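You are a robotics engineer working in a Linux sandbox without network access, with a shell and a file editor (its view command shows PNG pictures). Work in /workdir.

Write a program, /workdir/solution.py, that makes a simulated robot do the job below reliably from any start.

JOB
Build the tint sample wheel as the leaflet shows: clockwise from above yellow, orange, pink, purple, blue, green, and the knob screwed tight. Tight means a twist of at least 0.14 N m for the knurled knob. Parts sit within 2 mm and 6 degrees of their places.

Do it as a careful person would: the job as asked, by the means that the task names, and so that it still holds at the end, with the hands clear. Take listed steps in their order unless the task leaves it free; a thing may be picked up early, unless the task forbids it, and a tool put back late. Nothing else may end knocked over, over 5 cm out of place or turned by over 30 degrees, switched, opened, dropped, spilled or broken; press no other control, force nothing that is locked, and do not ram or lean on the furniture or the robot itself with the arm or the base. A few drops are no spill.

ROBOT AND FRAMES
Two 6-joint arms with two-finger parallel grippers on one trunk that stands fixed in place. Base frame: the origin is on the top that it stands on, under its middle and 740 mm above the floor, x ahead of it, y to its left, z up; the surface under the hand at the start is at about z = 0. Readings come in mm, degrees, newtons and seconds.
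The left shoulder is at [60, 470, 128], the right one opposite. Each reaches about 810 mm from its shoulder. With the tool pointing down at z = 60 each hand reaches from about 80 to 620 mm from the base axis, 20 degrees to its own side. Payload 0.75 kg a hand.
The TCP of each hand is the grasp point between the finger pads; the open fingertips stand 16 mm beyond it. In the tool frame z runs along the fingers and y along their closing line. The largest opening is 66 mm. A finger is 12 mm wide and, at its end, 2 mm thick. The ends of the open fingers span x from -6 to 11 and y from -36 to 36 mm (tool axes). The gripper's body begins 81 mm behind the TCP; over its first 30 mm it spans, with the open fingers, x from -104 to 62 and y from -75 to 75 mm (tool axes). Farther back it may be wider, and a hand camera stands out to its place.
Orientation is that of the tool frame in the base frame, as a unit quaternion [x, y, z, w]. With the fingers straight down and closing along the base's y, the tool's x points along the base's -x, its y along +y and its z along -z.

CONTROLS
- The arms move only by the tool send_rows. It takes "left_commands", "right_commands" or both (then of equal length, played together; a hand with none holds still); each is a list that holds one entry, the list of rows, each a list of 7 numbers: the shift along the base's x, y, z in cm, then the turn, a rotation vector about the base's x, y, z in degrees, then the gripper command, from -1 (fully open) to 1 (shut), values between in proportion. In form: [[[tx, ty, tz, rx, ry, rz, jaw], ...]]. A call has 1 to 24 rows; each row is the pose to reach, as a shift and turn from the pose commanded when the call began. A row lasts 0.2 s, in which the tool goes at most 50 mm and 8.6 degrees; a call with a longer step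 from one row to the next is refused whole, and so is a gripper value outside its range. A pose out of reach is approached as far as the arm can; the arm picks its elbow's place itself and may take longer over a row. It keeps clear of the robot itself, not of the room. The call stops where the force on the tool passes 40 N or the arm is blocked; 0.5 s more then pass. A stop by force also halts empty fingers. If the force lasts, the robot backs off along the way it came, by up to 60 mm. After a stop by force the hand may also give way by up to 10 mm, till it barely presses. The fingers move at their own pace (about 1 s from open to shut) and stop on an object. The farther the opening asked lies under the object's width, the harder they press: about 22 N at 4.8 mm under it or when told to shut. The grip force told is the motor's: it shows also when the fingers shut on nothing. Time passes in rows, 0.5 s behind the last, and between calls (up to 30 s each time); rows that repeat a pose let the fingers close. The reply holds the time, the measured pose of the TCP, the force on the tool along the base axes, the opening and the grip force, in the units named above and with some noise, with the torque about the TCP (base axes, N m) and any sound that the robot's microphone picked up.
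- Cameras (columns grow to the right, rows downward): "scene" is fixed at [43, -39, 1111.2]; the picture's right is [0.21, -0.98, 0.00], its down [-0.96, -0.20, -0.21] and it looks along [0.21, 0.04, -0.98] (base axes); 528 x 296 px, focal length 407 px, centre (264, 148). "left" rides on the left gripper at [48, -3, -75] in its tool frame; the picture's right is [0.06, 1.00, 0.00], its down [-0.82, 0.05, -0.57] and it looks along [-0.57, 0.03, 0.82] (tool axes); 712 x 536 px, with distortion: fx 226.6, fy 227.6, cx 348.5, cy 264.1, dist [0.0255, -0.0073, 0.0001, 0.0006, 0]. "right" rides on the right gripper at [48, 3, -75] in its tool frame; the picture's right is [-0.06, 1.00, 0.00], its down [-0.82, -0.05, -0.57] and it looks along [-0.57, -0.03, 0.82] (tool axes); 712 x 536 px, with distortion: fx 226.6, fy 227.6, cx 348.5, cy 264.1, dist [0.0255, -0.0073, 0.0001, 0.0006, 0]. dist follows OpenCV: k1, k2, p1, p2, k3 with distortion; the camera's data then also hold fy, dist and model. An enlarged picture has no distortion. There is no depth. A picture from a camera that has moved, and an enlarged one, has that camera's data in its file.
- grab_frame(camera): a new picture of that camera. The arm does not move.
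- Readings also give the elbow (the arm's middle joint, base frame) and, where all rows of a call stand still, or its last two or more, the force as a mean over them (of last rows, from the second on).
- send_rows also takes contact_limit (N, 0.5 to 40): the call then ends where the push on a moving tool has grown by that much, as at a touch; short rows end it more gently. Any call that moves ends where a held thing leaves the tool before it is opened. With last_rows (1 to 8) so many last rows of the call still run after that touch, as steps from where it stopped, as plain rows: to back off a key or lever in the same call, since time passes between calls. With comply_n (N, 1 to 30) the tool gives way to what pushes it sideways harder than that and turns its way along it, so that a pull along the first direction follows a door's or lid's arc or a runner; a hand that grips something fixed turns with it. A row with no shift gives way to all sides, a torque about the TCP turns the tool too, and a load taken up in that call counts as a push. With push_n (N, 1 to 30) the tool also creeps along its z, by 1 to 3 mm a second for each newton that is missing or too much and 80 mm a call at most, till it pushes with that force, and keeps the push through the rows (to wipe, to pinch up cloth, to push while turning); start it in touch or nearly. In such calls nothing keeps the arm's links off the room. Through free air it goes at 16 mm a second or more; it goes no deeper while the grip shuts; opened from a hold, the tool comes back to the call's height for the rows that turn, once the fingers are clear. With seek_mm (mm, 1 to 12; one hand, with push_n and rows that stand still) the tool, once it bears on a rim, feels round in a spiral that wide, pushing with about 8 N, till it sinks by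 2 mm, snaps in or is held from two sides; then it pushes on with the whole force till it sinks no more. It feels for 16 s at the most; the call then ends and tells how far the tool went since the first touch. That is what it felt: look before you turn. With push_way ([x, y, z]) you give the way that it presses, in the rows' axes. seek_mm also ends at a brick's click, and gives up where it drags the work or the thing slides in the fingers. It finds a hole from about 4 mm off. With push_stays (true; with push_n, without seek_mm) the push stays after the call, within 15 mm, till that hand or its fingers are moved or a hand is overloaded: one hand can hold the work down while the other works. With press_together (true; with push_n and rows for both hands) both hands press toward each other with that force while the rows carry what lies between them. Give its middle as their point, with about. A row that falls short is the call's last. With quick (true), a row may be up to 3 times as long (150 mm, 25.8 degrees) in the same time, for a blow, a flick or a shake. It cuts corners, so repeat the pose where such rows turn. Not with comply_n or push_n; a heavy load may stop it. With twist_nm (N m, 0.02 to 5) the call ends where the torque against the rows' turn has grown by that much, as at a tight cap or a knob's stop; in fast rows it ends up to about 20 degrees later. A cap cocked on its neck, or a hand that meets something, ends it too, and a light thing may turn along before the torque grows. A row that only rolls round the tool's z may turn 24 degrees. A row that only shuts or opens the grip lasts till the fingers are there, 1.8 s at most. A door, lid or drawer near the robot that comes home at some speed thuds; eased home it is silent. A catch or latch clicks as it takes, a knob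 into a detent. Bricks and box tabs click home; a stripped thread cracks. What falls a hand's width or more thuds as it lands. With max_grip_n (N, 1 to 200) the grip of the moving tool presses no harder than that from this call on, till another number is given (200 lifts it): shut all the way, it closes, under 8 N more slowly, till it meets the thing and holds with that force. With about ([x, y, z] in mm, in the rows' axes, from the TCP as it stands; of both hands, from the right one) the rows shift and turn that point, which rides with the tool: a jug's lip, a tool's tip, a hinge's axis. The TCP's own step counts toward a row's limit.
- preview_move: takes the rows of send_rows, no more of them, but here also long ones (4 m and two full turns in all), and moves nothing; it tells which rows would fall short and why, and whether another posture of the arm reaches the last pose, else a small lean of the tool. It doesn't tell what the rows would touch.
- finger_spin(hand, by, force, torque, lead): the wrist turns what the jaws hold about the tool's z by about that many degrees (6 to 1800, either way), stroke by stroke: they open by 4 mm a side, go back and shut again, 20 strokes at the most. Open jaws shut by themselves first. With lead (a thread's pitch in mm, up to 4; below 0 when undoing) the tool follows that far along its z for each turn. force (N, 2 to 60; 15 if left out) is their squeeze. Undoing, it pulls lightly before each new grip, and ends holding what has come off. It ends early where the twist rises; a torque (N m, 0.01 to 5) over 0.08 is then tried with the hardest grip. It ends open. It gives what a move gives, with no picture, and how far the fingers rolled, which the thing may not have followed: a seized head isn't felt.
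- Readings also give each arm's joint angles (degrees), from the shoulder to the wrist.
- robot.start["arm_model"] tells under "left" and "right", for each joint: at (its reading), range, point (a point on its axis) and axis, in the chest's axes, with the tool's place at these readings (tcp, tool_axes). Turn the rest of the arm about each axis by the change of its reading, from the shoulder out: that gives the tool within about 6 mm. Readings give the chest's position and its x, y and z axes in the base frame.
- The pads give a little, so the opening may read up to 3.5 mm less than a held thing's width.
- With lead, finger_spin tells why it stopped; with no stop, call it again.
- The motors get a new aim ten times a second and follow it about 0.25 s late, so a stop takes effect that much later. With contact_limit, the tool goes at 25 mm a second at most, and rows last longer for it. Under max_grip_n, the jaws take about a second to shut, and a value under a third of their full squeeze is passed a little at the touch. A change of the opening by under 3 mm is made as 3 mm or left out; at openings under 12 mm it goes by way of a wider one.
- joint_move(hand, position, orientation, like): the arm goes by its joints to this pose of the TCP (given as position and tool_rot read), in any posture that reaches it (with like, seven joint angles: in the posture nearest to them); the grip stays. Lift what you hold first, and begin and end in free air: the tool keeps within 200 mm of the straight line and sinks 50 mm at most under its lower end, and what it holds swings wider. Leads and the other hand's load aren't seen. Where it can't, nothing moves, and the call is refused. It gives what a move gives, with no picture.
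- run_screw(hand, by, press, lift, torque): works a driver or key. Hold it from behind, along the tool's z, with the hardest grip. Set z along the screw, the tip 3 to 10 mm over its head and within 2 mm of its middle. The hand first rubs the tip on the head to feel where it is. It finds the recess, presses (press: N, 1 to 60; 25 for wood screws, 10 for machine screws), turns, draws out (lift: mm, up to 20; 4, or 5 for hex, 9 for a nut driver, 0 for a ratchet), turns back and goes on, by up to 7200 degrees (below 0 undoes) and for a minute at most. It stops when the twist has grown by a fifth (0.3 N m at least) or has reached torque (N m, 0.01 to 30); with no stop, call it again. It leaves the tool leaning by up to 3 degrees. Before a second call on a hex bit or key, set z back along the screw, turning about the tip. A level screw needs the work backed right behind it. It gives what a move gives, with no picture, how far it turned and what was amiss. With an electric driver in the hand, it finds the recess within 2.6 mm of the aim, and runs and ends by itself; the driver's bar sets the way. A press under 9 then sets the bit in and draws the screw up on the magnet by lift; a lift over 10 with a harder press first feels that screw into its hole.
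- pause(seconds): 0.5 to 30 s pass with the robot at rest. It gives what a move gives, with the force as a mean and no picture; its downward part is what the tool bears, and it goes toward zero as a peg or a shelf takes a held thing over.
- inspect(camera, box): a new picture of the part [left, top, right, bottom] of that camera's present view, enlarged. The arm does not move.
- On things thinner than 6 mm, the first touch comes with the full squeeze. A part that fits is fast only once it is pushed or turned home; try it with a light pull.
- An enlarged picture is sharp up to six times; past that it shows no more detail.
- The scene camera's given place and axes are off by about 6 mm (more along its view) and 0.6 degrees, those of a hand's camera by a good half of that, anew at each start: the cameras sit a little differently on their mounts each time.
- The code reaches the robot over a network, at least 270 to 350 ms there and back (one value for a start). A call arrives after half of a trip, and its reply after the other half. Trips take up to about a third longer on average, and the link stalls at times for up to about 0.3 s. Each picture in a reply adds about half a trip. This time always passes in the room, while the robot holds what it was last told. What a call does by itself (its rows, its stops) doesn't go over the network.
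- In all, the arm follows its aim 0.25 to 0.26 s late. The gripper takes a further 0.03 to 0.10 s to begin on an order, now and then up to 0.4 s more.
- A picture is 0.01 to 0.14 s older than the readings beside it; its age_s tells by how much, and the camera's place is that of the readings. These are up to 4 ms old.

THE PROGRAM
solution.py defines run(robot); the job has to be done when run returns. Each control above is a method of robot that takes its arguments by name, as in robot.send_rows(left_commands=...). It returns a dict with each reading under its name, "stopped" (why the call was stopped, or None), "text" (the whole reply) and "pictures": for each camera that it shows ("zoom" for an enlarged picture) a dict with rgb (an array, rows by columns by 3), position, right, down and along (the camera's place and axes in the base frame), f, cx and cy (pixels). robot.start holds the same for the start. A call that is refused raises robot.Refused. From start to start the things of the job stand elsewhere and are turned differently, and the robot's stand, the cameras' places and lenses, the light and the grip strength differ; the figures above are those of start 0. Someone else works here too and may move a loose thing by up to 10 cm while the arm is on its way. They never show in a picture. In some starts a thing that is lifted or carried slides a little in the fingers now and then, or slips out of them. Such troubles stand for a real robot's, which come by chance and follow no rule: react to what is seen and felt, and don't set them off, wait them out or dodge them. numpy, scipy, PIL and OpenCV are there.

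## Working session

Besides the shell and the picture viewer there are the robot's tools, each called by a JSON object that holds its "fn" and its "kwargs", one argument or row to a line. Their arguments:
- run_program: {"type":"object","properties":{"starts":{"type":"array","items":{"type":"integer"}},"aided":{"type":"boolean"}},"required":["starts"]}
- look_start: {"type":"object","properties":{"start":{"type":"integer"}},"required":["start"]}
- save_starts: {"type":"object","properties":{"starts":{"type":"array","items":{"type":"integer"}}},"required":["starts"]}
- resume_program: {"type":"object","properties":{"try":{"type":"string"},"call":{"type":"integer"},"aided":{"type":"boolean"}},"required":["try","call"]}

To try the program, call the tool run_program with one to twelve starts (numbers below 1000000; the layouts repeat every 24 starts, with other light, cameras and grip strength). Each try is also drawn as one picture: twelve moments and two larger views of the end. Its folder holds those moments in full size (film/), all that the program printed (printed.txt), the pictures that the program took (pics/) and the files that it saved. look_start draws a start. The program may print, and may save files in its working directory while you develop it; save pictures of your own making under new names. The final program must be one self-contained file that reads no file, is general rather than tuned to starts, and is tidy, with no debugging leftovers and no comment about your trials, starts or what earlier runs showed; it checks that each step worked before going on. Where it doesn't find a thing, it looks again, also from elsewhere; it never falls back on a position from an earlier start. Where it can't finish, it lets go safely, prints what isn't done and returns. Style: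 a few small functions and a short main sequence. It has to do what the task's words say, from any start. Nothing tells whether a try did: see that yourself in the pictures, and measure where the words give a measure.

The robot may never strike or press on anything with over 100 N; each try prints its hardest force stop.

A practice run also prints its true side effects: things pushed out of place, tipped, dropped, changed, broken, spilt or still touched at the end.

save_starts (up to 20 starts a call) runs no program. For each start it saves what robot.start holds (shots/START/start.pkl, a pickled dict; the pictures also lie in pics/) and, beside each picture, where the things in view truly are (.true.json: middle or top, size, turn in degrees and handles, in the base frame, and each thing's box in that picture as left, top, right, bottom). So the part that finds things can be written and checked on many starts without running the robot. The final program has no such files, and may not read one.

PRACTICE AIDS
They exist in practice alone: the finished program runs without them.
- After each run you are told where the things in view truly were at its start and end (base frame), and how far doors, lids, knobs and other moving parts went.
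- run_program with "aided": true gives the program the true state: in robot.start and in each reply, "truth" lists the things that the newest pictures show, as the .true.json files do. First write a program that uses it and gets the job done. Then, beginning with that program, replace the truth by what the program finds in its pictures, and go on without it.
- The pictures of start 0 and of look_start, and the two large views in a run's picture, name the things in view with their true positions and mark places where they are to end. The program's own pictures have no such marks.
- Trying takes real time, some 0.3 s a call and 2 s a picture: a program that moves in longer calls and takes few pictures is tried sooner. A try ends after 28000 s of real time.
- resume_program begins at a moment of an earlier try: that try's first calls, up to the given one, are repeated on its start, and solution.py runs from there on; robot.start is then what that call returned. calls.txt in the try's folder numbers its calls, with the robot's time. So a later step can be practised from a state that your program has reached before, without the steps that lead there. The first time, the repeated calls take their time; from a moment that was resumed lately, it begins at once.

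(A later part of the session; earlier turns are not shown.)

```bash
cd /workdir; for s in 0 1 2 4 5 6; do echo "== $s"; sed -n '/> screw_down/,$p' runs/023_start$s/log.txt | grep -E 'roll|< sight|lower ->|!' | cut -c1-330; done
```

```text
== 0
[474] < sight_knob 6.94
[478]    lower -> 0.23 tilt [-0.66  0.09  0.29] joints [55. 36. 60. -1. 85.  4.]
[480]    roll -160 tcp [360.61 -43.65 100.5 ] tilt [-0.   -0.02] [-0.07]
[481] < sight_knob 6.66
[487]    roll 160 tcp [360.   -42.65  99.01] tilt [ 0.   -0.01] [0.07]
[490]    roll -160 tcp [359.2  -44.34  97.48] tilt [-0.   -0.02] [-0.09]
[491] < sight_knob 5.60
[497]    roll 160 tcp [360.01 -43.45  99.31] tilt [-0.   -0.02] [0.1]
[500]    roll -160 tcp [359.5  -43.44  98.5 ] tilt [-0.   -0.02] [-0.04]
[501] < sight_knob 4.50
[510]    roll 160 tcp [361.02 -45.93  96.88] tilt [-0.   -0.02] [0.09]
[513]    roll -160 tcp [359.81 -46.13  95.37] tilt [-0.   -0.02] [-0.1]
[514] < sight_knob 3.59
[524]    roll 160 tcp [361.92 -49.23  96.21] tilt [-0.   -0.04] [0.13]
[527]    roll -160 tcp [360.6  -46.63  95.14] tilt [-0.   -0.03] [-0.07]
[528] < sight_knob 2.14
[535]    roll 160 tcp [362.31 -48.73  94.8 ] tilt [ 0.   -0.04] [0.1]
[538]    roll -160 tcp [361.3  -48.92  92.5 ] tilt [ 0.   -0.04] [-0.07]
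[539] < sight_knob 1.45
[608]    roll 160 tcp [362.3  -49.72  93.77] tilt [ 0.   -0.04] [0.07, 0.1, 0.04, 0.08, 0.09, 0.03, 0.08, 0.07, 0.12, 0.08, 0.12, 0.12, 0.12, 0.1, 0.12, 0.16, 0.08, 0.08, 0.11, 0.13, 0.11, 0.13, 0.08, 0.09, 0.12, 0.14, 0.16, 0.09, 0.14, 0.07, 0.14, 0.12, 0.13, 0.13, 0.18, 0.13, 0.1, 0.1, 0.14, 0.11, 0.12, 0.13, 0.13, 0.1, 0.08, 
[611]    roll -160 tcp [361.3  -48.13  95.59] tilt [ 0.   -0.04] [-0.09]
[612] < sight_knob 0.40
[678]    roll 160 tcp [362.   -52.51  91.03] tilt [ 0.   -0.05] [0.09, 0.04, 0.09, 0.08, 0.13, 0.1, 0.06, 0.11, 0.13, 0.15, 0.1, 0.13, 0.13, 0.14, 0.13, 0.1, 0.08, 0.11, 0.14, 0.11, 0.13, 0.11, 0.13, 0.12, 0.11, 0.15, 0.11, 0.14, 0.1, 0.11, 0.13, 0.14, 0.14, 0.15, 0.14, 0.12, 0.14, 0.12, 0.09, 0.09, 0.11, 0.11, 0.11, 0.13, 0.12,
[681]    roll -160 tcp [361.3  -51.31  90.15] tilt [ 0.   -0.05] [-0.1]
[682] < sight_knob -0.59
[716]    roll -160 tcp [361.48 -51.82  92.52] tilt [ 0.01 -0.06] [0.06, 0.1, 0.06, 0.09, 0.03, 0.1, 0.1, 0.09, 0.11, 0.17, 0.11, 0.1, 0.09, 0.14, 0.14, 0.11, 0.14, 0.22, 0.23, 0.31, 0.27, 0.24, 0.17, 0.2, -0.06]
[717] < sight_knob -0.72
== 1
[466] < sight_knob 7.50
[473]    lower -> 0.15 tilt [-0.39 -0.33  0.4 ] joints [60. 30. 70. -1. 81. -3.]
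[475]    roll -160 tcp [308.   -41.81  96.92] tilt [ 0.   -0.01] [-0.07]
[476] < sight_knob 7.13
[482]    roll 160 tcp [309.32 -45.78  99.27] tilt [-0.01 -0.03] [0.13]
[485]    roll -160 tcp [307.1  -42.29  99.2 ] tilt [-0.01 -0.02] [-0.09]
[486] < sight_knob 6.40
[491]    roll 160 tcp [310.29 -47.    98.11] tilt [ 0.   -0.04] [0.1]
[494]    roll -160 tcp [308.48 -45.31  97.63] tilt [ 0.   -0.03] [-0.08]
[495] < sight_knob 5.54
[501]    roll 160 tcp [310.59 -50.    97.35] tilt [ 0.   -0.05] [0.13]
[504]    roll -160 tcp [310.26 -46.52  96.59] tilt [ 0.01 -0.04] [-0.09]
[505] < sight_knob 4.42
[512]    roll 160 tcp [311.29 -52.4   96.61] tilt [-0.   -0.06] [0.13]
[515]    roll -160 tcp [308.96 -46.72  96.38] tilt [ 0.01 -0.04] [-0.06]
[516] < sight_knob 3.07
[524]    roll 160 tcp [311.25 -51.54  94.49] tilt [ 0.01 -0.06] [0.12]
[527]    roll -160 tcp [311.24 -51.44  94.09] tilt [ 0.02 -0.06] [-0.1]
[528] < sight_knob 1.80
[595]    roll 160 tcp [310.68 -52.83  93.43] tilt [ 0.   -0.06] [0.07, 0.11, 0.08, 0.07, 0.08, 0.12, 0.12, 0.07, 0.13, 0.12, 0.13, 0.12, 0.16, 0.11, 0.12, 0.15, 0.12, 0.13, 0.16, 0.15, 0.12, 0.13, 0.13, 0.15, 0.13, 0.15, 0.12, 0.13, 0.15, 0.14, 0.12, 0.11, 0.14, 0.07, 0.12, 0.09, 0.11, 0.1, 0.11, 0.12, 0.12, 0.09, 0.13, 0.11, 0.
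[598]    roll -160 tcp [308.35 -50.14  93.74] tilt [ 0.   -0.05] [-0.1]
[599] < sight_knob 0.96
[666]    roll 160 tcp [310.58 -54.34  92.89] tilt [-0.   -0.06] [0.09, 0.1, 0.11, 0.07, 0.08, 0.07, 0.07, 0.09, 0.15, 0.1, 0.12, 0.16, 0.12, 0.15, 0.11, 0.09, 0.13, 0.13, 0.16, 0.14, 0.15, 0.14, 0.13, 0.11, 0.17, 0.16, 0.13, 0.16, 0.11, 0.13, 0.15, 0.11, 0.12, 0.12, 0.12, 0.09, 0.11, 0.15, 0.12, 0.12, 0.15, 0.13, 0.13, 0.06, 0.0
[669]    roll -160 tcp [309.15 -51.55  92.81] tilt [ 0.01 -0.06] [-0.08]
[670] < sight_knob -0.17
[694]    roll -160 tcp [308.33 -52.86  92.37] tilt [ 0.01 -0.07] [0.08, 0.09, 0.08, 0.1, 0.08, 0.1, 0.06, 0.07, 0.14, 0.11, 0.13, 0.1, 0.16, 0.24, 0.31, 0.35, 0.38, 0.31, 0.35, 0.35, -0.1]
[695] < sight_knob -0.12
== 2
[505] < sight_knob 8.00
[512]    lower -> -0.36 tilt [-0.35 -0.11 -0.26] joints [59. 31. 69. -1. 83.  3.]
[514]    roll -160 tcp [322.07 -42.44  99.12] tilt [-0. -0.] [-0.08]
[515] < sight_knob 7.63
[524]    roll 160 tcp [321.98 -44.25  99.82] tilt [-0.01 -0.01] [0.11]
[527]    roll -160 tcp [322.88 -44.34  98.94] tilt [-0.   -0.01] [-0.06]
[528] < sight_knob 6.40
[540]    roll 160 tcp [321.71 -43.85  97.75] tilt [-0.01 -0.01] [0.06]
[543]    roll -160 tcp [321.61 -43.55  96.98] tilt [-0.01 -0.  ] [-0.06]
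[544] < sight_knob 5.21
[549]    roll 160 tcp [321.16 -40.22  97.94] tilt [-0.    0.01] [0.08]
[552]    roll -160 tcp [320.27 -40.83  97.29] tilt [-0.01  0.  ] [-0.08]
[553] < sight_knob 4.11
[558]    roll 160 tcp [321.03 -40.49  95.22] tilt [0. 0.] [0.1]
[561]    roll -160 tcp [321.35 -42.11  95.35] tilt [-0. -0.] [-0.08]
[562] < sight_knob 3.11
[571]    roll 160 tcp [320.98 -41.21  94.83] tilt [-0.    0.01] [0.09]
[574]    roll -160 tcp [321.08 -40.21  94.28] tilt [-0.    0.01] [-0.07]
[575] < sight_knob 1.96
[642]    roll 160 tcp [321.15 -39.71  94.58] tilt [-0.01  0.  ] [0.08, 0.04, 0.08, 0.05, 0.08, 0.06, 0.13, 0.08, 0.09, 0.08, 0.12, 0.12, 0.1, 0.08, 0.1, 0.11, 0.12, 0.13, 0.12, 0.09, 0.11, 0.12, 0.14, 0.1, 0.15, 0.13, 0.09, 0.1, 0.1, 0.13, 0.08, 0.08, 0.11, 0.11, 0.08, 0.1, 0.11, 0.12, 0.11, 0.12, 0.09, 0.06, 0.08, 0.09, 0.11, 0
[645]    roll -160 tcp [321.47 -38.82  95.75] tilt [-0.01  0.01] [-0.07]
[646] < sight_knob 1.15
[719]    roll 160 tcp [320.31 -41.83  93.3 ] tilt [-0.02 -0.  ] [0.08, 0.08, 0.07, 0.11, 0.12, 0.08, 0.07, 0.05, 0.19, 0.12, 0.09, 0.09, 0.12, 0.13, 0.11, 0.1, 0.08, 0.1, 0.13, 0.11, 0.08, 0.12, 0.09, 0.1, 0.11, 0.08, 0.11, 0.13, 0.11, 0.13, 0.15, 0.12, 0.1, 0.11, 0.1, 0.12, 0.09, 0.1, 0.08, 0.1, 0.08, 0.1, 0.13, 0.11, 0.12, 0.1
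[722]    roll -160 tcp [321.01 -40.44  93.59] tilt [-0.01  0.01] [-0.08]
[723] < sight_knob 0.10
[749]    roll -160 tcp [319.95 -40.05  93.23] tilt [-0.02  0.01] [0.07, 0.07, 0.07, 0.08, 0.09, 0.07, 0.08, 0.03, 0.36, 0.37, 0.34, 0.33, 0.45, 0.47, 0.49, -0.07]
[750] < sight_knob -0.21
== 4
[461] < sight_knob 7.65
[468]    lower -> -0.99 tilt [ 0.07  0.51 -0.56] joints [60. 30. 71. -0. 79. -2.]
[470]    roll -160 tcp [307.   -43.41  96.82] tilt [-0.01 -0.  ] [-0.11]
[471] < sight_knob 7.97
[481]    roll 160 tcp [306.6  -45.6   98.53] tilt [-0.03 -0.  ] [0.11]
[484]    roll -160 tcp [305.6  -45.6   97.54] tilt [-0.03 -0.01] [-0.05]
[485] < sight_knob 6.70
[495]    roll 160 tcp [306.7  -44.81  99.24] tilt [-0.03 -0.  ] [0.12]
[498]    roll -160 tcp [305.5  -43.6   98.46] tilt [-0.03  0.  ] [-0.06]
[499] < sight_knob 5.47
[506]    roll 160 tcp [305.89 -47.58  96.12] tilt [-0.03 -0.01] [0.16]
[509]    roll -160 tcp [305.59 -46.48  95.73] tilt [-0.03 -0.01] [-0.07]
[510] < sight_knob 4.63
[522]    roll 160 tcp [305.18 -51.96  95.1 ] tilt [-0.04 -0.02] [0.12]
[525]    roll -160 tcp [303.69 -49.17  94.53] tilt [-0.04 -0.02] [-0.07]
[526] < sight_knob 3.31
[530]    roll 160 tcp [305.68 -48.85  93.12] tilt [-0.03 -0.01] [0.13]
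[533]    roll -160 tcp [303.48 -48.26  92.63] tilt [-0.04 -0.01] [-0.06]
[534] < sight_knob 2.29
[540]    roll 160 tcp [305.58 -49.87  95.  ] tilt [-0.03 -0.02] [0.08]
[543]    roll -160 tcp [304.78 -49.47  94.01] tilt [-0.03 -0.02] [-0.07]
[544] < sight_knob 1.00
[613]    roll -160 tcp [304.88 -47.96  92.92] tilt [-0.03 -0.02] [0.07, 0.07, 0.05, 0.11, 0.08, 0.12, 0.04, 0.1, 0.1, 0.13, 0.13, 0.11, 0.08, 0.13, 0.13, 0.14, 0.07, 0.12, 0.15, 0.11, 0.13, 0.16, 0.1, 0.15, 0.1, 0.12, 0.16, 0.11, 0.12, 0.08, 0.09, 0.1, 0.18, 0.09, 0.14, 0.17, 0.14, 0.14, 0.12, 0.13, 0.11, 0.16, 0.13, 0.1, 0.12, 
[614] < sight_knob 0.32
== 5
[578] < sight_knob 7.45
[584]    lower -> -1.34 tilt [-1.02 -0.19  0.06] joints [54. 36. 61.  1. 85.  3.]
[586]    roll -160 tcp [365.33 -48.35  95.43] tilt [ 0.   -0.01] [-0.09]
[587] < sight_knob 7.65
[599]    roll 160 tcp [366.24 -49.77  98.9 ] tilt [ 0.   -0.02] [0.11]
[602]    roll -160 tcp [365.74 -50.37  97.9 ] tilt [-0.   -0.02] [-0.06]
[603] < sight_knob 6.83
[609]    roll 160 tcp [366.15 -54.62  98.4 ] tilt [-0.01 -0.03] [0.11]
[612]    roll -160 tcp [364.34 -49.77  98.46] tilt [-0.01 -0.02] [-0.11]
[613] < sight_knob 5.50
[621]    roll 160 tcp [366.24 -54.98  94.88] tilt [-0.   -0.04] [0.09]
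[624]    roll -160 tcp [364.74 -55.17  94.46] tilt [-0.   -0.04] [-0.05]
[625] < sight_knob 4.45
[630]    roll 160 tcp [365.74 -57.31  96.52] tilt [-0.01 -0.05] [0.14]
[633]    roll -160 tcp [363.74 -53.56  96.06] tilt [-0.01 -0.04] [-0.11]
[634] < sight_knob 3.30
[640]    roll 160 tcp [366.34 -58.41  94.05] tilt [-0.01 -0.05] [0.16]
[643]    roll -160 tcp [364.93 -55.88  93.85] tilt [-0.01 -0.04] [-0.08]
[644] < sight_knob 2.23
[649]    roll 160 tcp [366.44 -61.4   93.06] tilt [-0.   -0.06] [0.13]
[652]    roll -160 tcp [364.84 -58.36  93.49] tilt [-0.   -0.06] [-0.11]
[653] < sight_knob 1.14
[724]    roll 160 tcp [366.34 -60.65  93.51] tilt [ 0.   -0.07] [0.08, 0.1, 0.1, 0.13, 0.09, 0.09, 0.1, 0.06, 0.13, 0.08, 0.15, 0.12, 0.14, 0.12, 0.14, 0.11, 0.11, 0.14, 0.09, 0.13, 0.12, 0.11, 0.16, 0.13, 0.14, 0.13, 0.1, 0.17, 0.14, 0.13, 0.15, 0.13, 0.14, 0.13, 0.12, 0.13, 0.12, 0.12, 0.12, 0.11, 0.12, 0.11, 0.13, 0.12, 0.12,
[727]    roll -160 tcp [365.13 -61.46  91.38] tilt [-0.   -0.08] [-0.08]
[728] < sight_knob 0.25
[753]    roll -160 tcp [365.94 -61.48  92.86] tilt [-0.   -0.07] [0.11, 0.11, 0.1, 0.1, 0.07, 0.11, 0.08, 0.1, 0.31, 0.41, 0.36, 0.28, 0.34, 0.44, 0.4, -0.1]
[754] < sight_knob 0.26
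== 6
[665] < sight_knob 8.33
[670]    lower -> -2.37 tilt [-0.06  0.48  0.04] joints [54. 34. 64.  2. 80.  1.]
[672]    roll -160 tcp [358.1  -51.65  96.73] tilt [-0.01 -0.  ] [-0.07]
[673] < sight_knob 7.92
[681]    roll 160 tcp [356.48 -51.67  98.44] tilt [-0.02 -0.  ] [0.11]
[684]    roll -160 tcp [356.87 -51.04  95.71] tilt [-0.02  0.  ] [-0.05]
[685] < sight_knob 6.88
[696]    roll 160 tcp [355.27 -53.16  96.19] tilt [-0.03 -0.01] [0.05]
[699]    roll -160 tcp [355.37 -52.44  94.75] tilt [-0.03 -0.01] [-0.02]
[700] < sight_knob 5.65
[710]    roll 160 tcp [355.89 -50.76  97.34] tilt [-0.02 -0.  ] [0.09]
[713]    roll -160 tcp [355.89 -51.06  97.25] tilt [-0.03 -0.  ] [-0.04]
[714] < sight_knob 4.51
[726]    roll 160 tcp [355.48 -52.35  96.16] tilt [-0.03 -0.01] [0.11]
[729]    roll -160 tcp [355.2  -53.54  94.81] tilt [-0.03 -0.01] [-0.05]
[730] < sight_knob 3.45
[736]    roll 160 tcp [355.39 -51.63  94.61] tilt [-0.02 -0.  ] [0.12]
[739]    roll -160 tcp [354.3  -53.81  92.2 ] tilt [-0.03 -0.01] [-0.05]
[740] < sight_knob 2.43
[748]    roll 160 tcp [355.59 -50.81  93.19] tilt [-0.02  0.  ] [0.1]
[751]    roll -160 tcp [356.49 -51.4   92.11] tilt [-0.02 -0.  ] [-0.07]
[752] < sight_knob 1.31
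[819]    roll -160 tcp [354.97 -50.32  93.19] tilt [-0.03  0.  ] [0.1, 0.02, 0.05, 0.08, 0.08, 0.09, 0.04, 0.05, 0.09, 0.15, 0.09, 0.1, 0.06, 0.06, 0.12, 0.12, 0.11, 0.11, 0.09, 0.1, 0.09, 0.15, 0.12, 0.09, 0.08, 0.09, 0.08, 0.08, 0.13, 0.08, 0.13, 0.11, 0.11, 0.12, 0.1, 0.05, 0.06, 0.07, 0.09, 0.06, 0.1, 0.13, 0.11, 0.07, 0.13,
[820] < sight_knob 0.32
```

```bash
cd /workdir; ls runs/023_start2 | grep -v '^v' ; for s in 2 5 6; do echo "== $s"; grep -n -B14 -A3 '\] ! ' runs/023_start$s/log.txt | cut -c1-220 | head -70; done
```

```text
calls.txt
d.pkl
film
film.png
log.txt
pics
printed.txt
solution.py
state_049_spacer.pkl
state_122_lens.pkl
state_152_yellow.pkl
state_185_orange.pkl
state_244_pink.pkl
state_275_purple.pkl
state_306_blue.pkl
state_336_green.pkl
state_373_yellow.pkl
state_376_orange.pkl
state_379_pink.pkl
state_381_purple.pkl
state_383_blue.pkl
state_385_green.pkl
state_387_keeper.pkl
state_423_nylon.pkl
state_455_knurled.pkl
state_501_knurled.pkl
== 2
145-[184]    locate STAND sup 0.83 n 591 <[322.21 -42.98  -0.41] z[-0. -0.  1.]> d [-0.42  0.33 -0.05  0.15 -0.21 -0.2 ]
146-[185]    locate yellow lens sup 0.83 n 126 <[377.49 -74.2   35.59] z[-0.01  0.    1.  ]> d [-0.55  0.02 -0.05 -0.37 -0.16 -0.  ]
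147-[185] < is_seated True
148-[185] < fit True
149-[185] > fit right orange lens
150-[185] > is_seated right orange lens
151-[185] < is_seated False
152-[185] > find right orange lens
153-[189]    locate orange lens sup 0.88 n 129 <[ 230.75 -244.79   12.15] z[ 0.   -0.01  1.  ]> 
154-[189] > pick right orange lens view
155-[189] > plan_grasp right orange lens view 60.50
156-[189] < plan_grasp <[ 233.16 -244.12   35.65] z[ 0.  0. -1.]>
157-[190]    open_to 60.50 -> 60.6
158-[195]    locate orange lens sup 0.00 n 0 <[ 229.12 -237.73   12.92] z[-0.06 -0.05  1.  ]> d [-1.63  7.06  0.77  2.53 -3.77 -0.04]
159:[195] ! pick Trouble('it is no longer where it was')
160:[195] ! fit Trouble('it is no longer where it was')
161-[195] > back_off left
162-[195] > back_off right
163-[196] > find_stand right
== 5
366-[377] < plan_grasp <[ 377.21 -111.98   59.68] z[ 0.01  0.17 -0.98]>
367-[378]    open_to 60.50 -> 60.8
368-[381]    locate orange lens sup 0.92 n 133 <[ 377.03 -112.36   34.96] z[-0.  0.  1.]> d [-0.15  0.17 -0.07 -0.13 -0.16 -0.  ]
369-[382]        [-0.09  0.78 13.26] F [-0.4 -0.2  2.1]
370-[383]        [-1.13 -0.44  9.06] F [-0.5  0.1  2.4]
371-[384]        [ 0.13 -0.09  7.21] F [-1.5 -1.8  1.3]
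372-[385]        [0.45 0.49 4.15] F [1.4 0.8 1.1]
373-[386]        [-0.8  -0.88 -0.54] F [2.3 1.  0.7]
374-[386]    lower -> -0.54 tilt [-0.83  0.28  0.28] joints [ 46.  24.  89.   9.  62. -42.]
375-[387]    open_to 0.00 -> 41.5
376-[388] > insert right orange lens
377-[390] > measure_load right orange lens
378-[391]    locate orange lens sup 0.87 n 105 <[ 373.5  -111.42   65.98] z[-0.02 -0.02  1.  ]> d [-0.79  0.7   2.37  0.62 -0.57 -0.  ]
379-[392]    locate STAND sup 0.41 n 161 <[365.36 -48.09  -1.64] z[ 0.01 -0.02  1.  ]> d [ 0.34  1.05 -0.42  0.92  0.41 -0.93]
380:[392] ! insert Trouble('the stand is no longer where it was')
381:[392] ! fit Trouble('the stand is no longer where it was')
382-[392] > back_off left
383-[392] > back_off right
384-[392] > set_down right orange lens
== 6
1-[1] > prepare right
2-[11] > calibrate right [374.2 -28.    0. ]
3:[11] ! calibrate Trouble('a pose is out of reach')
4-[11] > calibrate right [ 431.4 -245.8    0. ]
5-[19]    locate foot sup 0.05 n 10 <[ 494.63 -264.08    1.17] z[ 0.03 -0.02  1.  ]> d [-4.27  6.64  1.17  1.39  1.65 -0.  ]
6-[21]    locate foot sup 0.04 n 10 <[ 488.17 -276.14   -4.2 ] z[ 0.31 -0.11  0.94]> d [-10.73  -5.42  -4.2    6.54  17.99  -0.  ]
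7-[23]    locate foot sup 0.06 n 17 <[ 493.24 -252.54   -3.72] z[-0.01  0.02  1.  ]> d [-5.66 18.18 -3.72 -1.24 -0.58 -0.  ]
8-[25]    locate foot sup 0.11 n 30 <[ 499.1  -268.3    -6.14] z[ 0.01 -0.01  1.  ]> d [ 0.2   2.42 -6.14  0.29  0.31  0.  ]
9-[27]    locate foot sup 0.12 n 28 <[ 487.23 -281.35   -2.74] z[-0.   -0.06  1.  ]> d [-11.67 -10.63  -2.74   3.7   -0.05   0.  ]
10-[29]    locate foot sup 0.10 n 16 <[ 505.62 -283.87    7.65] z[-0.01 -0.01  1.  ]> d [  6.72 -13.15   7.65   0.44  -0.46  -0.  ]
11:[29] ! calibrate Trouble('the foot was not seen often enough')
12-[38] > calibrate right [378.6 -25.8   0. ]
13:[38] ! calibrate Trouble('a pose is out of reach')
14-[38] > calibrate right [ 453.4 -245.8    0. ]
15-[44]    locate foot sup 0.29 n 57 <[ 472.36 -260.27  -13.32] z[-0.19 -0.    0.98]> d [ 40.21   1.62 -13.32   0.21 -11.11  -0.  ]
16-[46]    locate foot sup 0.49 n 115 <[ 471.4  -290.32   -1.11] z[-0.12  0.05  0.99]> d [ 39.24 -28.42  -1.11  -2.9   -6.63  -0.  ]
17-[48]    locate foot sup 0.16 n 41 <[ 457.83 -236.67    5.89] z[0.02 0.01 1.  ]> d [25.68 25.22  5.89 -0.84  1.04 -0.  ]
18-[50]    locate foot sup 0.24 n 55 <[ 471.16 -264.83   -6.48] z[-0.06  0.13  0.99]> d [39.01 -2.93 -6.48 -7.54 -3.25  0.01]
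19-[52]    locate foot sup 0.35 n 84 <[ 455.31 -238.71  -15.7 ] z[0.04 0.03 1.  ]> d [ 23.15  23.19 -15.7   -1.47   2.21   0.  ]
20-[54]    locate foot sup 0.38 n 72 <[ 468.16 -272.84  -11.59] z[-0.1   0.02  1.  ]> d [ 36.01 -10.94 -11.59  -1.22  -5.55   0.  ]
21-[56]    locate foot sup 0.54 n 111 <[ 464.85 -271.16   -8.75] z[0.04 0.01 1.  ]> d [32.7  -9.27 -8.75 -0.47  2.03  0.  ]
22:[56] ! calibrate Trouble('the foot was not seen often enough')
23-[56] > calibrate right [ 418.2 -245.8    0. ]
24-[62]    locate foot sup 0.08 n 20 <[ 446.39 -263.89  -12.11] z[-0.   -0.03  1.  ]> d [ 21.49  -9.31 -12.11   1.93  -0.18   0.  ]
25-[64]    locate foot sup 0.31 n 62 <[ 460.32 -261.46   14.94] z[-0.04 -0.06  1.  ]> d [35.43 -6.87 14.94  3.35 -2.54 -0.  ]
26-[66]    locate foot sup 0.11 n 22 <[ 423.97 -228.84   25.51] z[0.08 0.09 0.99]> d [-0.93 25.75 25.51 -5.35  4.51  0.  ]
27-[68]    locate foot sup 0.22 n 43 <[ 455.72 -264.59   21.31] z[-0.01  0.1   0.99]> d [ 30.82 -10.    21.31  -5.95  -0.44  -0.  ]
28-[70]    locate foot sup 0.59 n 139 <[ 452.67 -264.05    3.73] z[ 0.09 -0.01  1.  ]> d [27.78 -9.47  3.73  0.66  5.22  0.  ]
29-[72]    locate foot sup 0.10 n 20 <[ 435.66 -263.88  -16.24] z[ 0.07 -0.09  0.99]> d [ 10.77  -9.29 -16.24   4.99   4.03  -0.  ]
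30-[74]    locate foot sup 0.29 n 58 <[ 459.96 -262.86    8.25] z[-0.02 -0.04  1.  ]> d [35.07 -8.27  8.25  2.17 -1.02  0.  ]
31:[74] ! calibrate Trouble('the foot was not seen often enough')
32-[74] > calibrate right [347.8 -36.8   0. ]
33-[93]    adjust 9 1 [-0.   -1.3  -0.29 -1.74  2.57 -1.31 -0.4   1.62  5.72 -0.28  0.1  -0.49 -5.46 -0.8   0.7 ] (array([356.72, -50.77,   0.  ]), np.float64(0.15384339110584866))
34-[93] < calibrate [356.72 -50.77   0.  ]
--
43-[126]    locate spacer sleeve sup 0.91 n 94 <[215.47  95.52  10.2 ] z[ 1.    0.05 -0.01]> 
44-[126] > pick left spacer sleeve view
45-[126] > plan_grasp left spacer sleeve view 41.80
46-[126] < plan_grasp <[217.14  95.6   19.73] z[ 0.7   0.04 -0.72]>
47-[127]    open_to 41.80 -> 42.1
48-[131]    locate spacer sleeve sup 0.96 n 70 <[234.61  97.01  12.03] z[0.56 0.   0.83]> d [ 19.14   1.49   1.84   2.87 -56.37  -1.71]
49-[132]        [-2.17  2.33 10.36] F [-0.7  5.9  1.6]
50-[133]        [ 0.21 -2.3   9.07] F [-0.5  0.4  2.3]
51-[134]        [ 0.83 -0.18  8.01] F [ 0.1 -2.1  2.4]
52-[135]        [-0.36  0.46  4.82] F [ 0.4 -1.7  1.9]
53-[136]        [-0.02  0.45  1.  ] F [-0.4 -2.   1. ]
54-[137]        [ 0.58 -0.14  0.62] F [-0.7 -2.2  1.5]
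55-[137]    lower -> 0.62 tilt [-0.07 -0.5  -0.37] joints [ 85.  21. 114. -55.  58. 123.]
56-[138]    open_to 0.00 -> 0.0
57:[138] ! pick Trouble('the fingers did not close on it')
58:[138] ! fit Trouble('the fingers did not close on it')
59-[138] > back_off right
60-[138] > back_off left
61-[139]    open_to 16.00 -> 16.0
--
357-[431] > find right purple lens
358-[434]    locate purple lens sup 0.94 n 137 <[ 192.54 -451.62   -3.57] z[-0.01  0.01  1.  ]> 
359-[434] > pick right purple lens view
360-[434] > plan_grasp right purple lens view 60.50
361-[434] < plan_grasp <[ 195.98 -448.93   20.21] z[-0.14 -0.11 -0.98]>
362-[435]    open_to 60.50 -> 60.5
363-[440]    locate purple lens sup 0.83 n 101 <[ 194.52 -450.83   -4.04] z[-0.07 -0.03  1.  ]> d [ 1.99  0.8  -0.47  2.58 -3.67  0.07]
364-[441] TEXT ["right hand out of reach, approached as far as the arm can: row 2 (row 2: the arm would meet the robot's body; short by 7.0 mm and 1.0 degrees)", "right joints allow a turn about the tool's z of: [50.0, 0
365-[441]        [-0.2  -0.28 19.2 ] F [ 1.  -1.   1.8]
366-[442]        [-0.5  -0.3  18.93] F [ 0.3 -0.5  2.3]
367-[443]        [-0.7  -0.29 18.82] F [ 0.2 -1.1  1.5]
368-[444]        [-0.8  -0.5  18.63] F [ 0.6 -1.1  1.1]
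369-[445]        [-1.01 -0.5  18.54] F [-0.5 -0.4  1.8]
370-[445]    lower -> 18.54 tilt [-0.68  2.11 -0.01] joints [ 14. -21. 151.  -2.  60. -20.]
371:[445] ! pick Trouble('the fingers met something')
```

```bash
cd /workdir; sed -n '32,125p' runs/023_start6/log.txt | cut -c1-200; echo ...; sed -n '364,420p' runs/023_start6/log.txt | cut -c1-420
```

```text
[74] > calibrate right [347.8 -36.8   0. ]
[93]    adjust 9 1 [-0.   -1.3  -0.29 -1.74  2.57 -1.31 -0.4   1.62  5.72 -0.28  0.1  -0.49 -5.46 -0.8   0.7 ] (array([356.72, -50.77,   0.  ]), np.float64(0.15384339110584866))
[93] < calibrate [356.72 -50.77   0.  ]
[95] > prepare left
[95] > calibrate left [356.72 -50.77   0.  ]
[115]    adjust 9 1 [ 0.    0.03  0.33 -1.51  0.41  1.12 -1.88  0.67  9.25  0.02 -0.15  0.25 -0.61 -0.15  0.15] (array([360.67, -41.44,   0.  ]), np.float64(0.10540075458889057))
[115] < calibrate [360.67 -41.44   0.  ]
[115] > fit left spacer sleeve
[115] > is_seated left spacer sleeve
[115] < is_seated False
[115] > find left spacer sleeve
[126]    locate spacer sleeve sup 0.91 n 94 <[215.47  95.52  10.2 ] z[ 1.    0.05 -0.01]> 
[126] > pick left spacer sleeve view
[126] > plan_grasp left spacer sleeve view 41.80
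[126] < plan_grasp <[217.14  95.6   19.73] z[ 0.7   0.04 -0.72]>
[127]    open_to 41.80 -> 42.1
[131]    locate spacer sleeve sup 0.96 n 70 <[234.61  97.01  12.03] z[0.56 0.   0.83]> d [ 19.14   1.49   1.84   2.87 -56.37  -1.71]
[132]        [-2.17  2.33 10.36] F [-0.7  5.9  1.6]
[133]        [ 0.21 -2.3   9.07] F [-0.5  0.4  2.3]
[134]        [ 0.83 -0.18  8.01] F [ 0.1 -2.1  2.4]
[135]        [-0.36  0.46  4.82] F [ 0.4 -1.7  1.9]
[136]        [-0.02  0.45  1.  ] F [-0.4 -2.   1. ]
[137]        [ 0.58 -0.14  0.62] F [-0.7 -2.2  1.5]
[137]    lower -> 0.62 tilt [-0.07 -0.5  -0.37] joints [ 85.  21. 114. -55.  58. 123.]
[138]    open_to 0.00 -> 0.0
[138] ! pick Trouble('the fingers did not close on it')
[138] ! fit Trouble('the fingers did not close on it')
[138] > back_off right
[138] > back_off left
[139]    open_to 16.00 -> 16.0
[140] > find_stand left
[143]    locate STAND sup 0.90 n 229 <[357.03 -50.78  -0.11] z[-0.  0.  1.]> d [ 0.31 -0.01 -0.11 -0.12 -0.09  0.  ]
[143] > fit left spacer sleeve
[143] > is_seated left spacer sleeve
[143] < is_seated False
[143] > find left spacer sleeve
[146]    locate spacer sleeve sup 0.00 n 0 None 
[150]    locate spacer sleeve sup 0.11 n 11 <[231.71  78.14  10.02] z[0.81 0.58 0.07]> 
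[154]    locate spacer sleeve sup 0.31 n 32 <[343.3  378.11  18.62] z[-0.67 -0.74 -0.02]> 
[166]    locate spacer sleeve sup 0.89 n 91 <[129.72  93.9   11.  ] z[1.   0.01 0.  ]> 
[166] > pick left spacer sleeve view
[166] > plan_grasp left spacer sleeve view 41.80
[166] < plan_grasp <[144.69  93.99  22.04] z[ 0.  0. -1.]>
[167]    open_to 41.80 -> 42.1
[172]    locate spacer sleeve sup 0.92 n 94 <[130.    94.54  11.01] z[ 1.   -0.01 -0.  ]> d [ 0.28  0.64  0.02 -0.    0.35 -0.71]
[173]        [-0.93 -0.44 11.64] F [-0.4 -0.6  2.5]
[174]        [-0.12  0.77  9.95] F [ 0.3 -0.9  2.4]
[175]        [-0.15  0.78  6.53] F [ 0.5 -1.4  1.3]
[176]        [ 0.62 -1.11  3.79] F [ 0.2 -1.7  3. ]
[177]        [-0.02  0.32  2.5 ] F [ 0.2 -0.7  2.7]
[178]        [ 0.03  0.52 -0.31] F [ 0.4 -2.3  2.5]
[178]    lower -> -0.31 tilt [ 0.11 -0.02 -0.38] joints [ 76.  15. 111.   1.  53.  75.]
[179]    open_to 0.00 -> 22.6
[180] > measure_load left spacer sleeve
[181]    locate spacer sleeve sup 0.93 n 77 <[152.04  94.78 125.29] z[-1.   -0.01  0.01]> d [-0.33  1.02  2.84  0.01  0.43  0.8 ]
[181] > set_down left spacer sleeve
[186]        [-0.69  3.5  11.43] F [-3.6  7.6 -0.2]
[187]        [-0.16 -0.38 10.8 ] F [-1.3  2.1  1.6]
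[188]        [ 1.9  -1.6   8.09] F [ 1.  -2.2  1.7]
[189]        [-0.51  0.09  6.23] F [ 0.7 -1.7  2.2]
[190]        [-0.01 -0.81  3.98] F [ 0.5 -1.5  2.9]
[191]        [-0.48  0.98 -0.5 ] F [ 0.2 -1.6  1.4]
[191]    lower -> -0.50 tilt [0.42 0.5  0.41] joints [72. 31. 85.  2. 63. -4.]
[191] > release left spacer sleeve
[192]    open_to 33.80 -> 33.5
[193] > is_seated left spacer sleeve
[193] < is_seated False
[193] > find left spacer sleeve
[196]    locate spacer sleeve sup 0.91 n 94 <[194.47  22.22  10.54] z[ 0.25 -0.97  0.  ]> 
[196] > pick left spacer sleeve view
[196] > plan_grasp left spacer sleeve view 41.80
[196] < plan_grasp <[197.5   10.65  21.58] z[ 0. -0. -1.]>
[197]    open_to 41.80 -> 41.3
[201]    locate spacer sleeve sup 0.85 n 88 <[194.48  22.24  10.63] z[ 0.25 -0.97 -0.  ]> d [0.02 0.02 0.09 0.34 0.09 0.04]
[202]        [ 0.48  0.64 13.5 ] F [ 0.8 -1.1  1.8]
[203]        [-0.22 -0.52  9.16] F [ 0.  -0.5  2.3]
[204]        [-0.77  0.75  4.56] F [ 2.2 -2.2  0.8]
[205]        [0.9  0.19 2.36] F [ 0.5 -0.7  0.6]
[206]        [-0.6  -0.65  2.31] F [ 0.3 -0.3  1.3]
[207]        [-0.93  0.02 -0.59] F [ 1.2 -2.8  2.2]
[207]    lower -> -0.59 tilt [ 0.04  0.09 -0.18] joints [73. 30. 86.  1. 63. -4.]
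[208]    open_to 0.00 -> 22.6
[209] > measure_load left spacer sleeve
[210]    locate spacer sleeve sup 0.92 n 71 <[199.53  -0.49 122.74] z[-0.25  0.97  0.03]> d [-0.02  0.2   3.38  0.9   0.24 -0.12]
[210] > set_down left spacer sleeve
[215]        [-0.17  3.43 11.64] F [-3.6 10.   0.6]
[216]        [ 0.83 -1.7  10.44] F [0.4 0.4 2.1]
[217]        [ 0.29 -0.15  8.49] F [-0.9 -0.7  2.1]
[218]        [-0.15  0.43  4.7 ] F [ 0.5 -2.7  1.5]
[219]        [ 0.14 -0.22  2.84] F [ 1.4 -2.6  1.4]
[220]        [ 0.62 -0.46  0.77] F [ 1.  -2.2  1.4]
[221]        [ 0.29  0.48 -0.87] F [ 1.1 -5.6  5.8]
[221]    lower -> -0.87 tilt [0.16 0.39 0.21] joints [76. 41. 68.  1. 71. 45.]
[221] > release left spacer sleeve
...
[441] TEXT ["right hand out of reach, approached as far as the arm can: row 2 (row 2: the arm would meet the robot's body; short by 7.0 mm and 1.0 degrees)", "right joints allow a turn about the tool's z of: [50.0, 0.0]"]
[441]        [-0.2  -0.28 19.2 ] F [ 1.  -1.   1.8]
[442]        [-0.5  -0.3  18.93] F [ 0.3 -0.5  2.3]
[443]        [-0.7  -0.29 18.82] F [ 0.2 -1.1  1.5]
[444]        [-0.8  -0.5  18.63] F [ 0.6 -1.1  1.1]
[445]        [-1.01 -0.5  18.54] F [-0.5 -0.4  1.8]
[445]    lower -> 18.54 tilt [-0.68  2.11 -0.01] joints [ 14. -21. 151.  -2.  60. -20.]
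[445] ! pick Trouble('the fingers met something')
[445] ! fit Trouble('the fingers met something')
[445] > back_off left
[445] > back_off right
[448] > find_stand right
[451]    locate STAND sup 0.80 n 780 <[356.19 -51.43  -1.86] z[ 0. -0.  1.]> d [ 0.07 -0.15 -0.61 -0.08 -0.23  0.09]
[451] > fit right purple lens
[451] > is_seated right purple lens
[451] < is_seated False
[451] > find right purple lens
[454]    locate purple lens sup 0.95 n 134 <[ 192.6  -451.8    -3.06] z[-0.01  0.01  1.  ]> 
[454] > pick right purple lens view
[454] > plan_grasp right purple lens view 60.50
[454] < plan_grasp <[ 196.97 -451.69   20.72] z[-0.17 -0.   -0.98]>
[455]    open_to 60.50 -> 60.5
[460]    locate purple lens sup 0.87 n 107 <[ 194.54 -451.47   -3.86] z[-0.08  0.02  1.  ]> d [ 1.94  0.33 -0.81 -0.43 -3.98  0.04]
[461]        [-0.56  0.57 11.12] F [ 1.8 -2.   2.7]
[462]        [-0.6  -0.02  7.78] F [2.2 0.1 0.8]
[463]        [-0.39  0.48  4.63] F [2.9 0.7 1. ]
[464]        [ 0.46 -0.05  2.5 ] F [2.2 0.8 1.2]
[465]        [ 0.68 -0.3  -0.12] F [ 1.2 -0.8  3.4]
[465]    lower -> -0.12 tilt [-0.16  0.34  0.61] joints [  6. -18. 153.   3.  53.   4.]
[466]    open_to 0.00 -> 41.7
[467] > insert right purple lens
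[471] > measure_load right purple lens
[472]    locate purple lens sup 0.98 n 121 <[299.4  -82.94  65.34] z[0.   0.06 1.  ]> d [ 0.22 -1.67  3.66 -3.91  0.28  0.15]
[473]    locate STAND sup 0.79 n 354 <[356.44 -50.44  -1.22] z[ 0.   -0.01  1.  ]> d [0.25 0.99 0.64 0.15 0.04 0.07]
[474]        [-0.59 -0.05  7.55] F [ 4.7  9.4 -1.2]
[475]        [ 1.28 -0.85  3.81] F [ 5.3  9.1 -0.9]
[476]        [ 0.36 -0.4   3.97] F [ 1.7  3.3 -0.9]
[477]        [-0.52  0.33  2.98] F [ 3.2  5.5 -0.9]
[478]        [-0.22  0.88 -0.3 ] F [ 4.2  8.  -0.5]
[478]    lower -> -0.30 tilt [-0.03  0.14 -0.13] joints [ 61.  32.  76.  -3.  80. -28.]
[478] < insert <[299.57 -73.7   57.22] z[-0.01 -0.18 -0.98]>
[478] > release right purple lens
[479]    open_to 52.50 -> 52.6
[480] > is_seated right purple lens
[482]    locate STAND sup 0.84 n 774 <[356.09 -51.39  -1.43] z[0. 0. 1.]> d [-0.36 -0.95 -0.2  -0.35  0.05 -0.38]
[483]    locate purple lens sup 0.88 n 70 <[298.24 -79.99  35.82] z[0.05 0.02 1.  ]> d [-0.74 -0.08  0.95 -1.11  2.54  0.  ]
[483] < is_seated True
[483] < fit True
[483] > fit right blue lens
[483] > is_seated right blue lens
[483] < is_seated False
[483] > find right blue lens
[486]    locate blue lens sup 0.81 n 120 <[ 400.83 -465.08    6.86] z[-0.01 -0.43  0.9 ]> 
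[486] > pick right blue lens view
[486] > plan_grasp right blue lens view 60.50
[486] < plan_grasp <[ 400.72 -473.1    31.14] z[-0.   -0.07 -1.  ]>
[487]    open_to 60.50 -> 60.8
```

```bash
cd /workdir; sed -n '340,366p;384,440p' runs/023_start5/log.txt | cut -c1-200; for s in 0 1 2 4 5 6; do echo == $s; grep -E 'locate STAND' runs/023_start$s/log.txt | awk '{printf "%s/%s ", $5,$7}'; echo; done
```

```text
[363]        [ 0.42 -0.83  2.34] F [2.8 3.1 2.1]
[364]        [ 0.18 -1.44 -0.47] F [2.9 5.7 1.9]
[364]    lower -> -0.47 tilt [ 0.5  -0.54 -0.03] joints [53. 44. 55. -0. 72.  6.]
[364] < insert <[413.78  -4.49  60.06] z[ 0.12  0.12 -0.99]>
[364] > release right green lens
[365]    open_to 52.50 -> 52.8
[366] > is_seated right green lens
[368]    locate STAND sup 0.83 n 937 <[365.08 -49.4   -0.44] z[ 0. -0.  1.]> d [-0.77 -1.62  0.23 -0.18  0.16 -1.11]
[369]    locate green lens sup 0.85 n 129 <[413.12  -7.68  35.8 ] z[0. 0. 1.]> d [-0.42 -0.03  0.18 -0.21 -0.05  0.  ]
[369] < is_seated True
[369] < fit True
[369] > fit right yellow lens
[369] > is_seated right yellow lens
[371]    locate STAND sup 0.74 n 821 <[365.36 -49.25  -1.07] z[ 0.   -0.01  1.  ]> d [ 0.27  0.15 -0.63  0.25 -0.05 -0.01]
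[372]    locate yellow lens sup 0.85 n 126 <[425.62 -70.79  34.62] z[-0.  0.  1.]> d [-0.22 -0.26 -0.09 -0.53 -0.21 -0.  ]
[372] < is_seated True
[372] < fit False
[372] > fit right orange lens
[372] > is_seated right orange lens
[374]    locate STAND sup 0.77 n 886 <[365.02 -49.15  -1.22] z[ 0.   -0.01  1.  ]> d [-0.33  0.11 -0.15 -0.01  0.   -0.09]
[375]    locate orange lens sup 0.90 n 99 <[ 376.83 -113.17   36.34] z[0. 0. 1.]> d [-0.18 -0.88  2.06 -0.49  0.03  0.  ]
[375] < is_seated False
[375] > find right orange lens
[377]    locate orange lens sup 0.90 n 133 <[ 377.18 -112.53   35.03] z[-0. -0.  1.]> 
[377] > pick right orange lens view
[377] > plan_grasp right orange lens view 60.50
[377] < plan_grasp <[ 377.21 -111.98   59.68] z[ 0.01  0.17 -0.98]>
[392] > set_down right orange lens
[398]        [-1.08 -1.41 12.78] F [-1.1 -5.3  0.2]
[399]        [ 0.63  0.73 12.23] F [ 0.3 -0.2  1.1]
[400]        [-0.03  0.95 10.53] F [1.2 1.2 2.1]
[401]        [-0.77 -1.02  8.22] F [0.5 1.5 1.3]
[402]        [0.78 0.21 7.69] F [1.3 1.8 1.8]
[403]        [-0.64  1.44  5.11] F [0.8 1.2 1.6]
[404]        [ 0.05 -0.39  3.53] F [1.5 0.8 1.8]
[405]        [-0.24  0.46  1.59] F [1.5 3.2 5.8]
[406]        [-0.07  0.7   1.55] F [0.4 2.2 9.3]
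[407]        [0.08 0.84 1.48] F [1.  2.1 9.7]
[408]        [0.1  1.   1.41] F [-0.5  1.6 11.1]
[409]        [0.12 1.11 1.44] F [ 0.3  1.5 11.9]
[409]    lower -> 1.44 tilt [ 1.12 -0.63  0.04] joints [ 67.  12. 116.   0.  44.  11.]
[409] > release right orange lens
[410]    open_to 52.50 -> 52.5
[411] > find_stand right
[413]    locate STAND sup 0.85 n 1000 <[365.73 -49.31  -0.72] z[ 0. -0.  1.]> d [ 0.71 -0.16  0.51 -0.33 -0.01 -2.31]
[413] > fit right orange lens
[413] > is_seated right orange lens
[413] < is_seated False
[413] > find right orange lens
[416]    locate orange lens sup 0.93 n 137 <[ 211.71 -112.14   -0.88] z[-0. -0.  1.]> 
[416] > pick right orange lens view
[416] > plan_grasp right orange lens view 60.50
[416] < plan_grasp <[ 212.07 -109.66   22.62] z[ 0.  0. -1.]>
[417]    open_to 60.50 -> 60.5
[421]    locate orange lens sup 0.98 n 140 <[ 211.91 -111.63   -0.52] z[-0.  0.  1.]> d [ 0.19  0.51  0.36 -0.32  0.09 -0.  ]
[422]        [-0.61 -1.49 10.05] F [ 1.  -0.1  2.4]
[423]        [-0.65 -0.04  7.44] F [0.4 1.  2.4]
[424]        [0.41 0.29 4.99] F [0.4 0.3 3.1]
[425]        [-0.34 -0.23  1.89] F [1.1 1.4 2.1]
[426]        [ 0.91  0.5  -0.85] F [0.3 0.6 2.5]
[426]    lower -> -0.85 tilt [ 0.03 -0.2   0.13] joints [ 67.  17. 108.   1.  56. -12.]
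[427]    open_to 0.00 -> 41.8
[428] > insert right orange lens
[430] > measure_load right orange lens
[431]    locate orange lens sup 0.91 n 112 <[ 376.94 -111.99   65.54] z[-0.01 -0.01  1.  ]> d [ 0.67 -0.32  2.28  0.53 -0.53 -0.  ]
[432]    locate STAND sup 0.61 n 216 <[365.55 -48.58  -1.59] z[ 0.01 -0.    1.  ]> d [-0.17  0.73 -0.87 -0.02  0.28 -0.02]
[433]        [-0.02  0.09 10.  ] F [-4.3 -5.5 -0.7]
[434]        [0.2  0.28 6.61] F [-1.2 -0.1  2.3]
[435]        [ 0.11 -0.08  4.01] F [0.7 0.1 2.4]
[436]        [-0.72 -0.82 -0.89] F [2.2 3.2 2.1]
[436]    lower -> -0.89 tilt [-0.28  0.54  0.1 ] joints [48. 30. 79.  2. 74. -0.]
[436] < insert <[ 377.1  -109.66   57.38] z[-0.01 -0.01 -1.  ]>
[436] > release right orange lens
[437]    open_to 52.50 -> 52.8
[438] > is_seated right orange lens
[440]    locate STAND sup 0.81 n 916 <[365.44 -49.25  -1.03] z[ 0. -0.  1.]> d [-0.12 -0.67  0.56  0.18 -0.28 -0.89]
[441]    locate orange lens sup 0.84 n 123 <[ 373.94 -113.33   35.18] z[-0.01  0.01  1.  ]> d [ 0.08 -0.47  0.51 -0.99 -0.83 -0.  ]
[441] < is_seated True
[441] < fit True
[441] > fit right pink lens
[441] > is_seated right pink lens
[443]    locate STAND sup 0.83 n 964 <[365.55 -49.28  -0.62] z[ 0. -0.  1.]> d [ 0.11 -0.04  0.41 -0.11 -0.01  0.01]
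[444]    locate pink lens sup 0.81 n 110 <[315.25 -88.04  36.23] z[-0.01  0.01  1.  ]> d [ 0.43  0.37  0.96 -0.49 -0.44 -0.  ]
[444] < is_seated True
== 0
0.88/162 0.89/244 0.00/0 0.92/577 0.85/270 0.84/603 0.86/282 0.84/670 0.67/231 0.85/748 0.69/360 0.86/803 0.77/311 0.80/811 0.81/301 0.82/897 0.80/883 0.80/885 0.80/884 0.86/947 0.86/948 0.86/938 0.89/297 0.74/796 0.84/486 0.75/858 0.68/430 0.73/842 
== 1
0.89/184 0.78/217 0.00/0 0.91/604 0.80/225 0.88/645 0.91/299 0.87/714 0.75/329 0.87/771 0.85/285 0.87/834 0.76/401 0.84/904 0.79/370 0.79/908 0.81/930 0.81/929 0.81/929 0.81/923 0.79/904 0.79/908 0.91/337 0.82/910 0.80/510 0.84/966 0.76/492 0.81/947 
== 2
0.92/191 0.84/260 0.00/0 0.91/592 0.94/267 0.83/591 0.84/650 0.71/237 0.77/608 0.75/276 0.75/631 0.79/328 0.76/712 0.78/316 0.73/727 0.69/314 0.65/735 0.72/802 0.66/727 0.65/712 0.66/725 0.65/713 0.66/727 0.84/241 0.68/725 0.60/398 0.70/789 0.59/416 0.58/664 
== 4
0.91/177 0.82/231 0.00/0 0.88/568 0.86/312 0.83/618 0.84/339 0.74/611 0.56/224 0.81/739 0.78/333 0.75/718 0.61/388 0.81/844 0.75/406 0.82/922 0.82/934 0.72/851 0.70/829 0.79/930 0.73/838 0.81/938 0.71/320 0.72/813 0.68/575 0.79/911 0.60/451 0.74/877 
== 5
0.88/152 0.75/237 0.00/0 0.89/563 0.82/249 0.89/644 0.83/277 0.83/676 0.75/165 0.76/675 0.63/323 0.83/812 0.82/380 0.81/851 0.87/362 0.83/937 0.74/821 0.77/886 0.41/161 0.85/1000 0.61/216 0.81/916 0.83/964 0.81/907 0.82/921 0.84/965 0.78/891 0.83/969 0.80/911 0.80/911 0.79/903 0.80/913 0.74/296 0.75/837 0.65/370 0.73/863 0.65/431 0.73/863 
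== 6
0.90/229 0.93/159 0.86/263 0.00/0 0.90/557 0.93/289 0.85/620 0.89/339 0.82/670 0.81/349 0.86/763 0.80/780 0.79/354 0.84/774 0.69/334 0.70/725 0.71/349 0.71/800 0.71/808 0.77/867 0.71/810 0.70/801 0.69/789 0.70/801 0.70/277 0.78/840 0.64/509 0.85/958 0.69/593 0.85/982 
```

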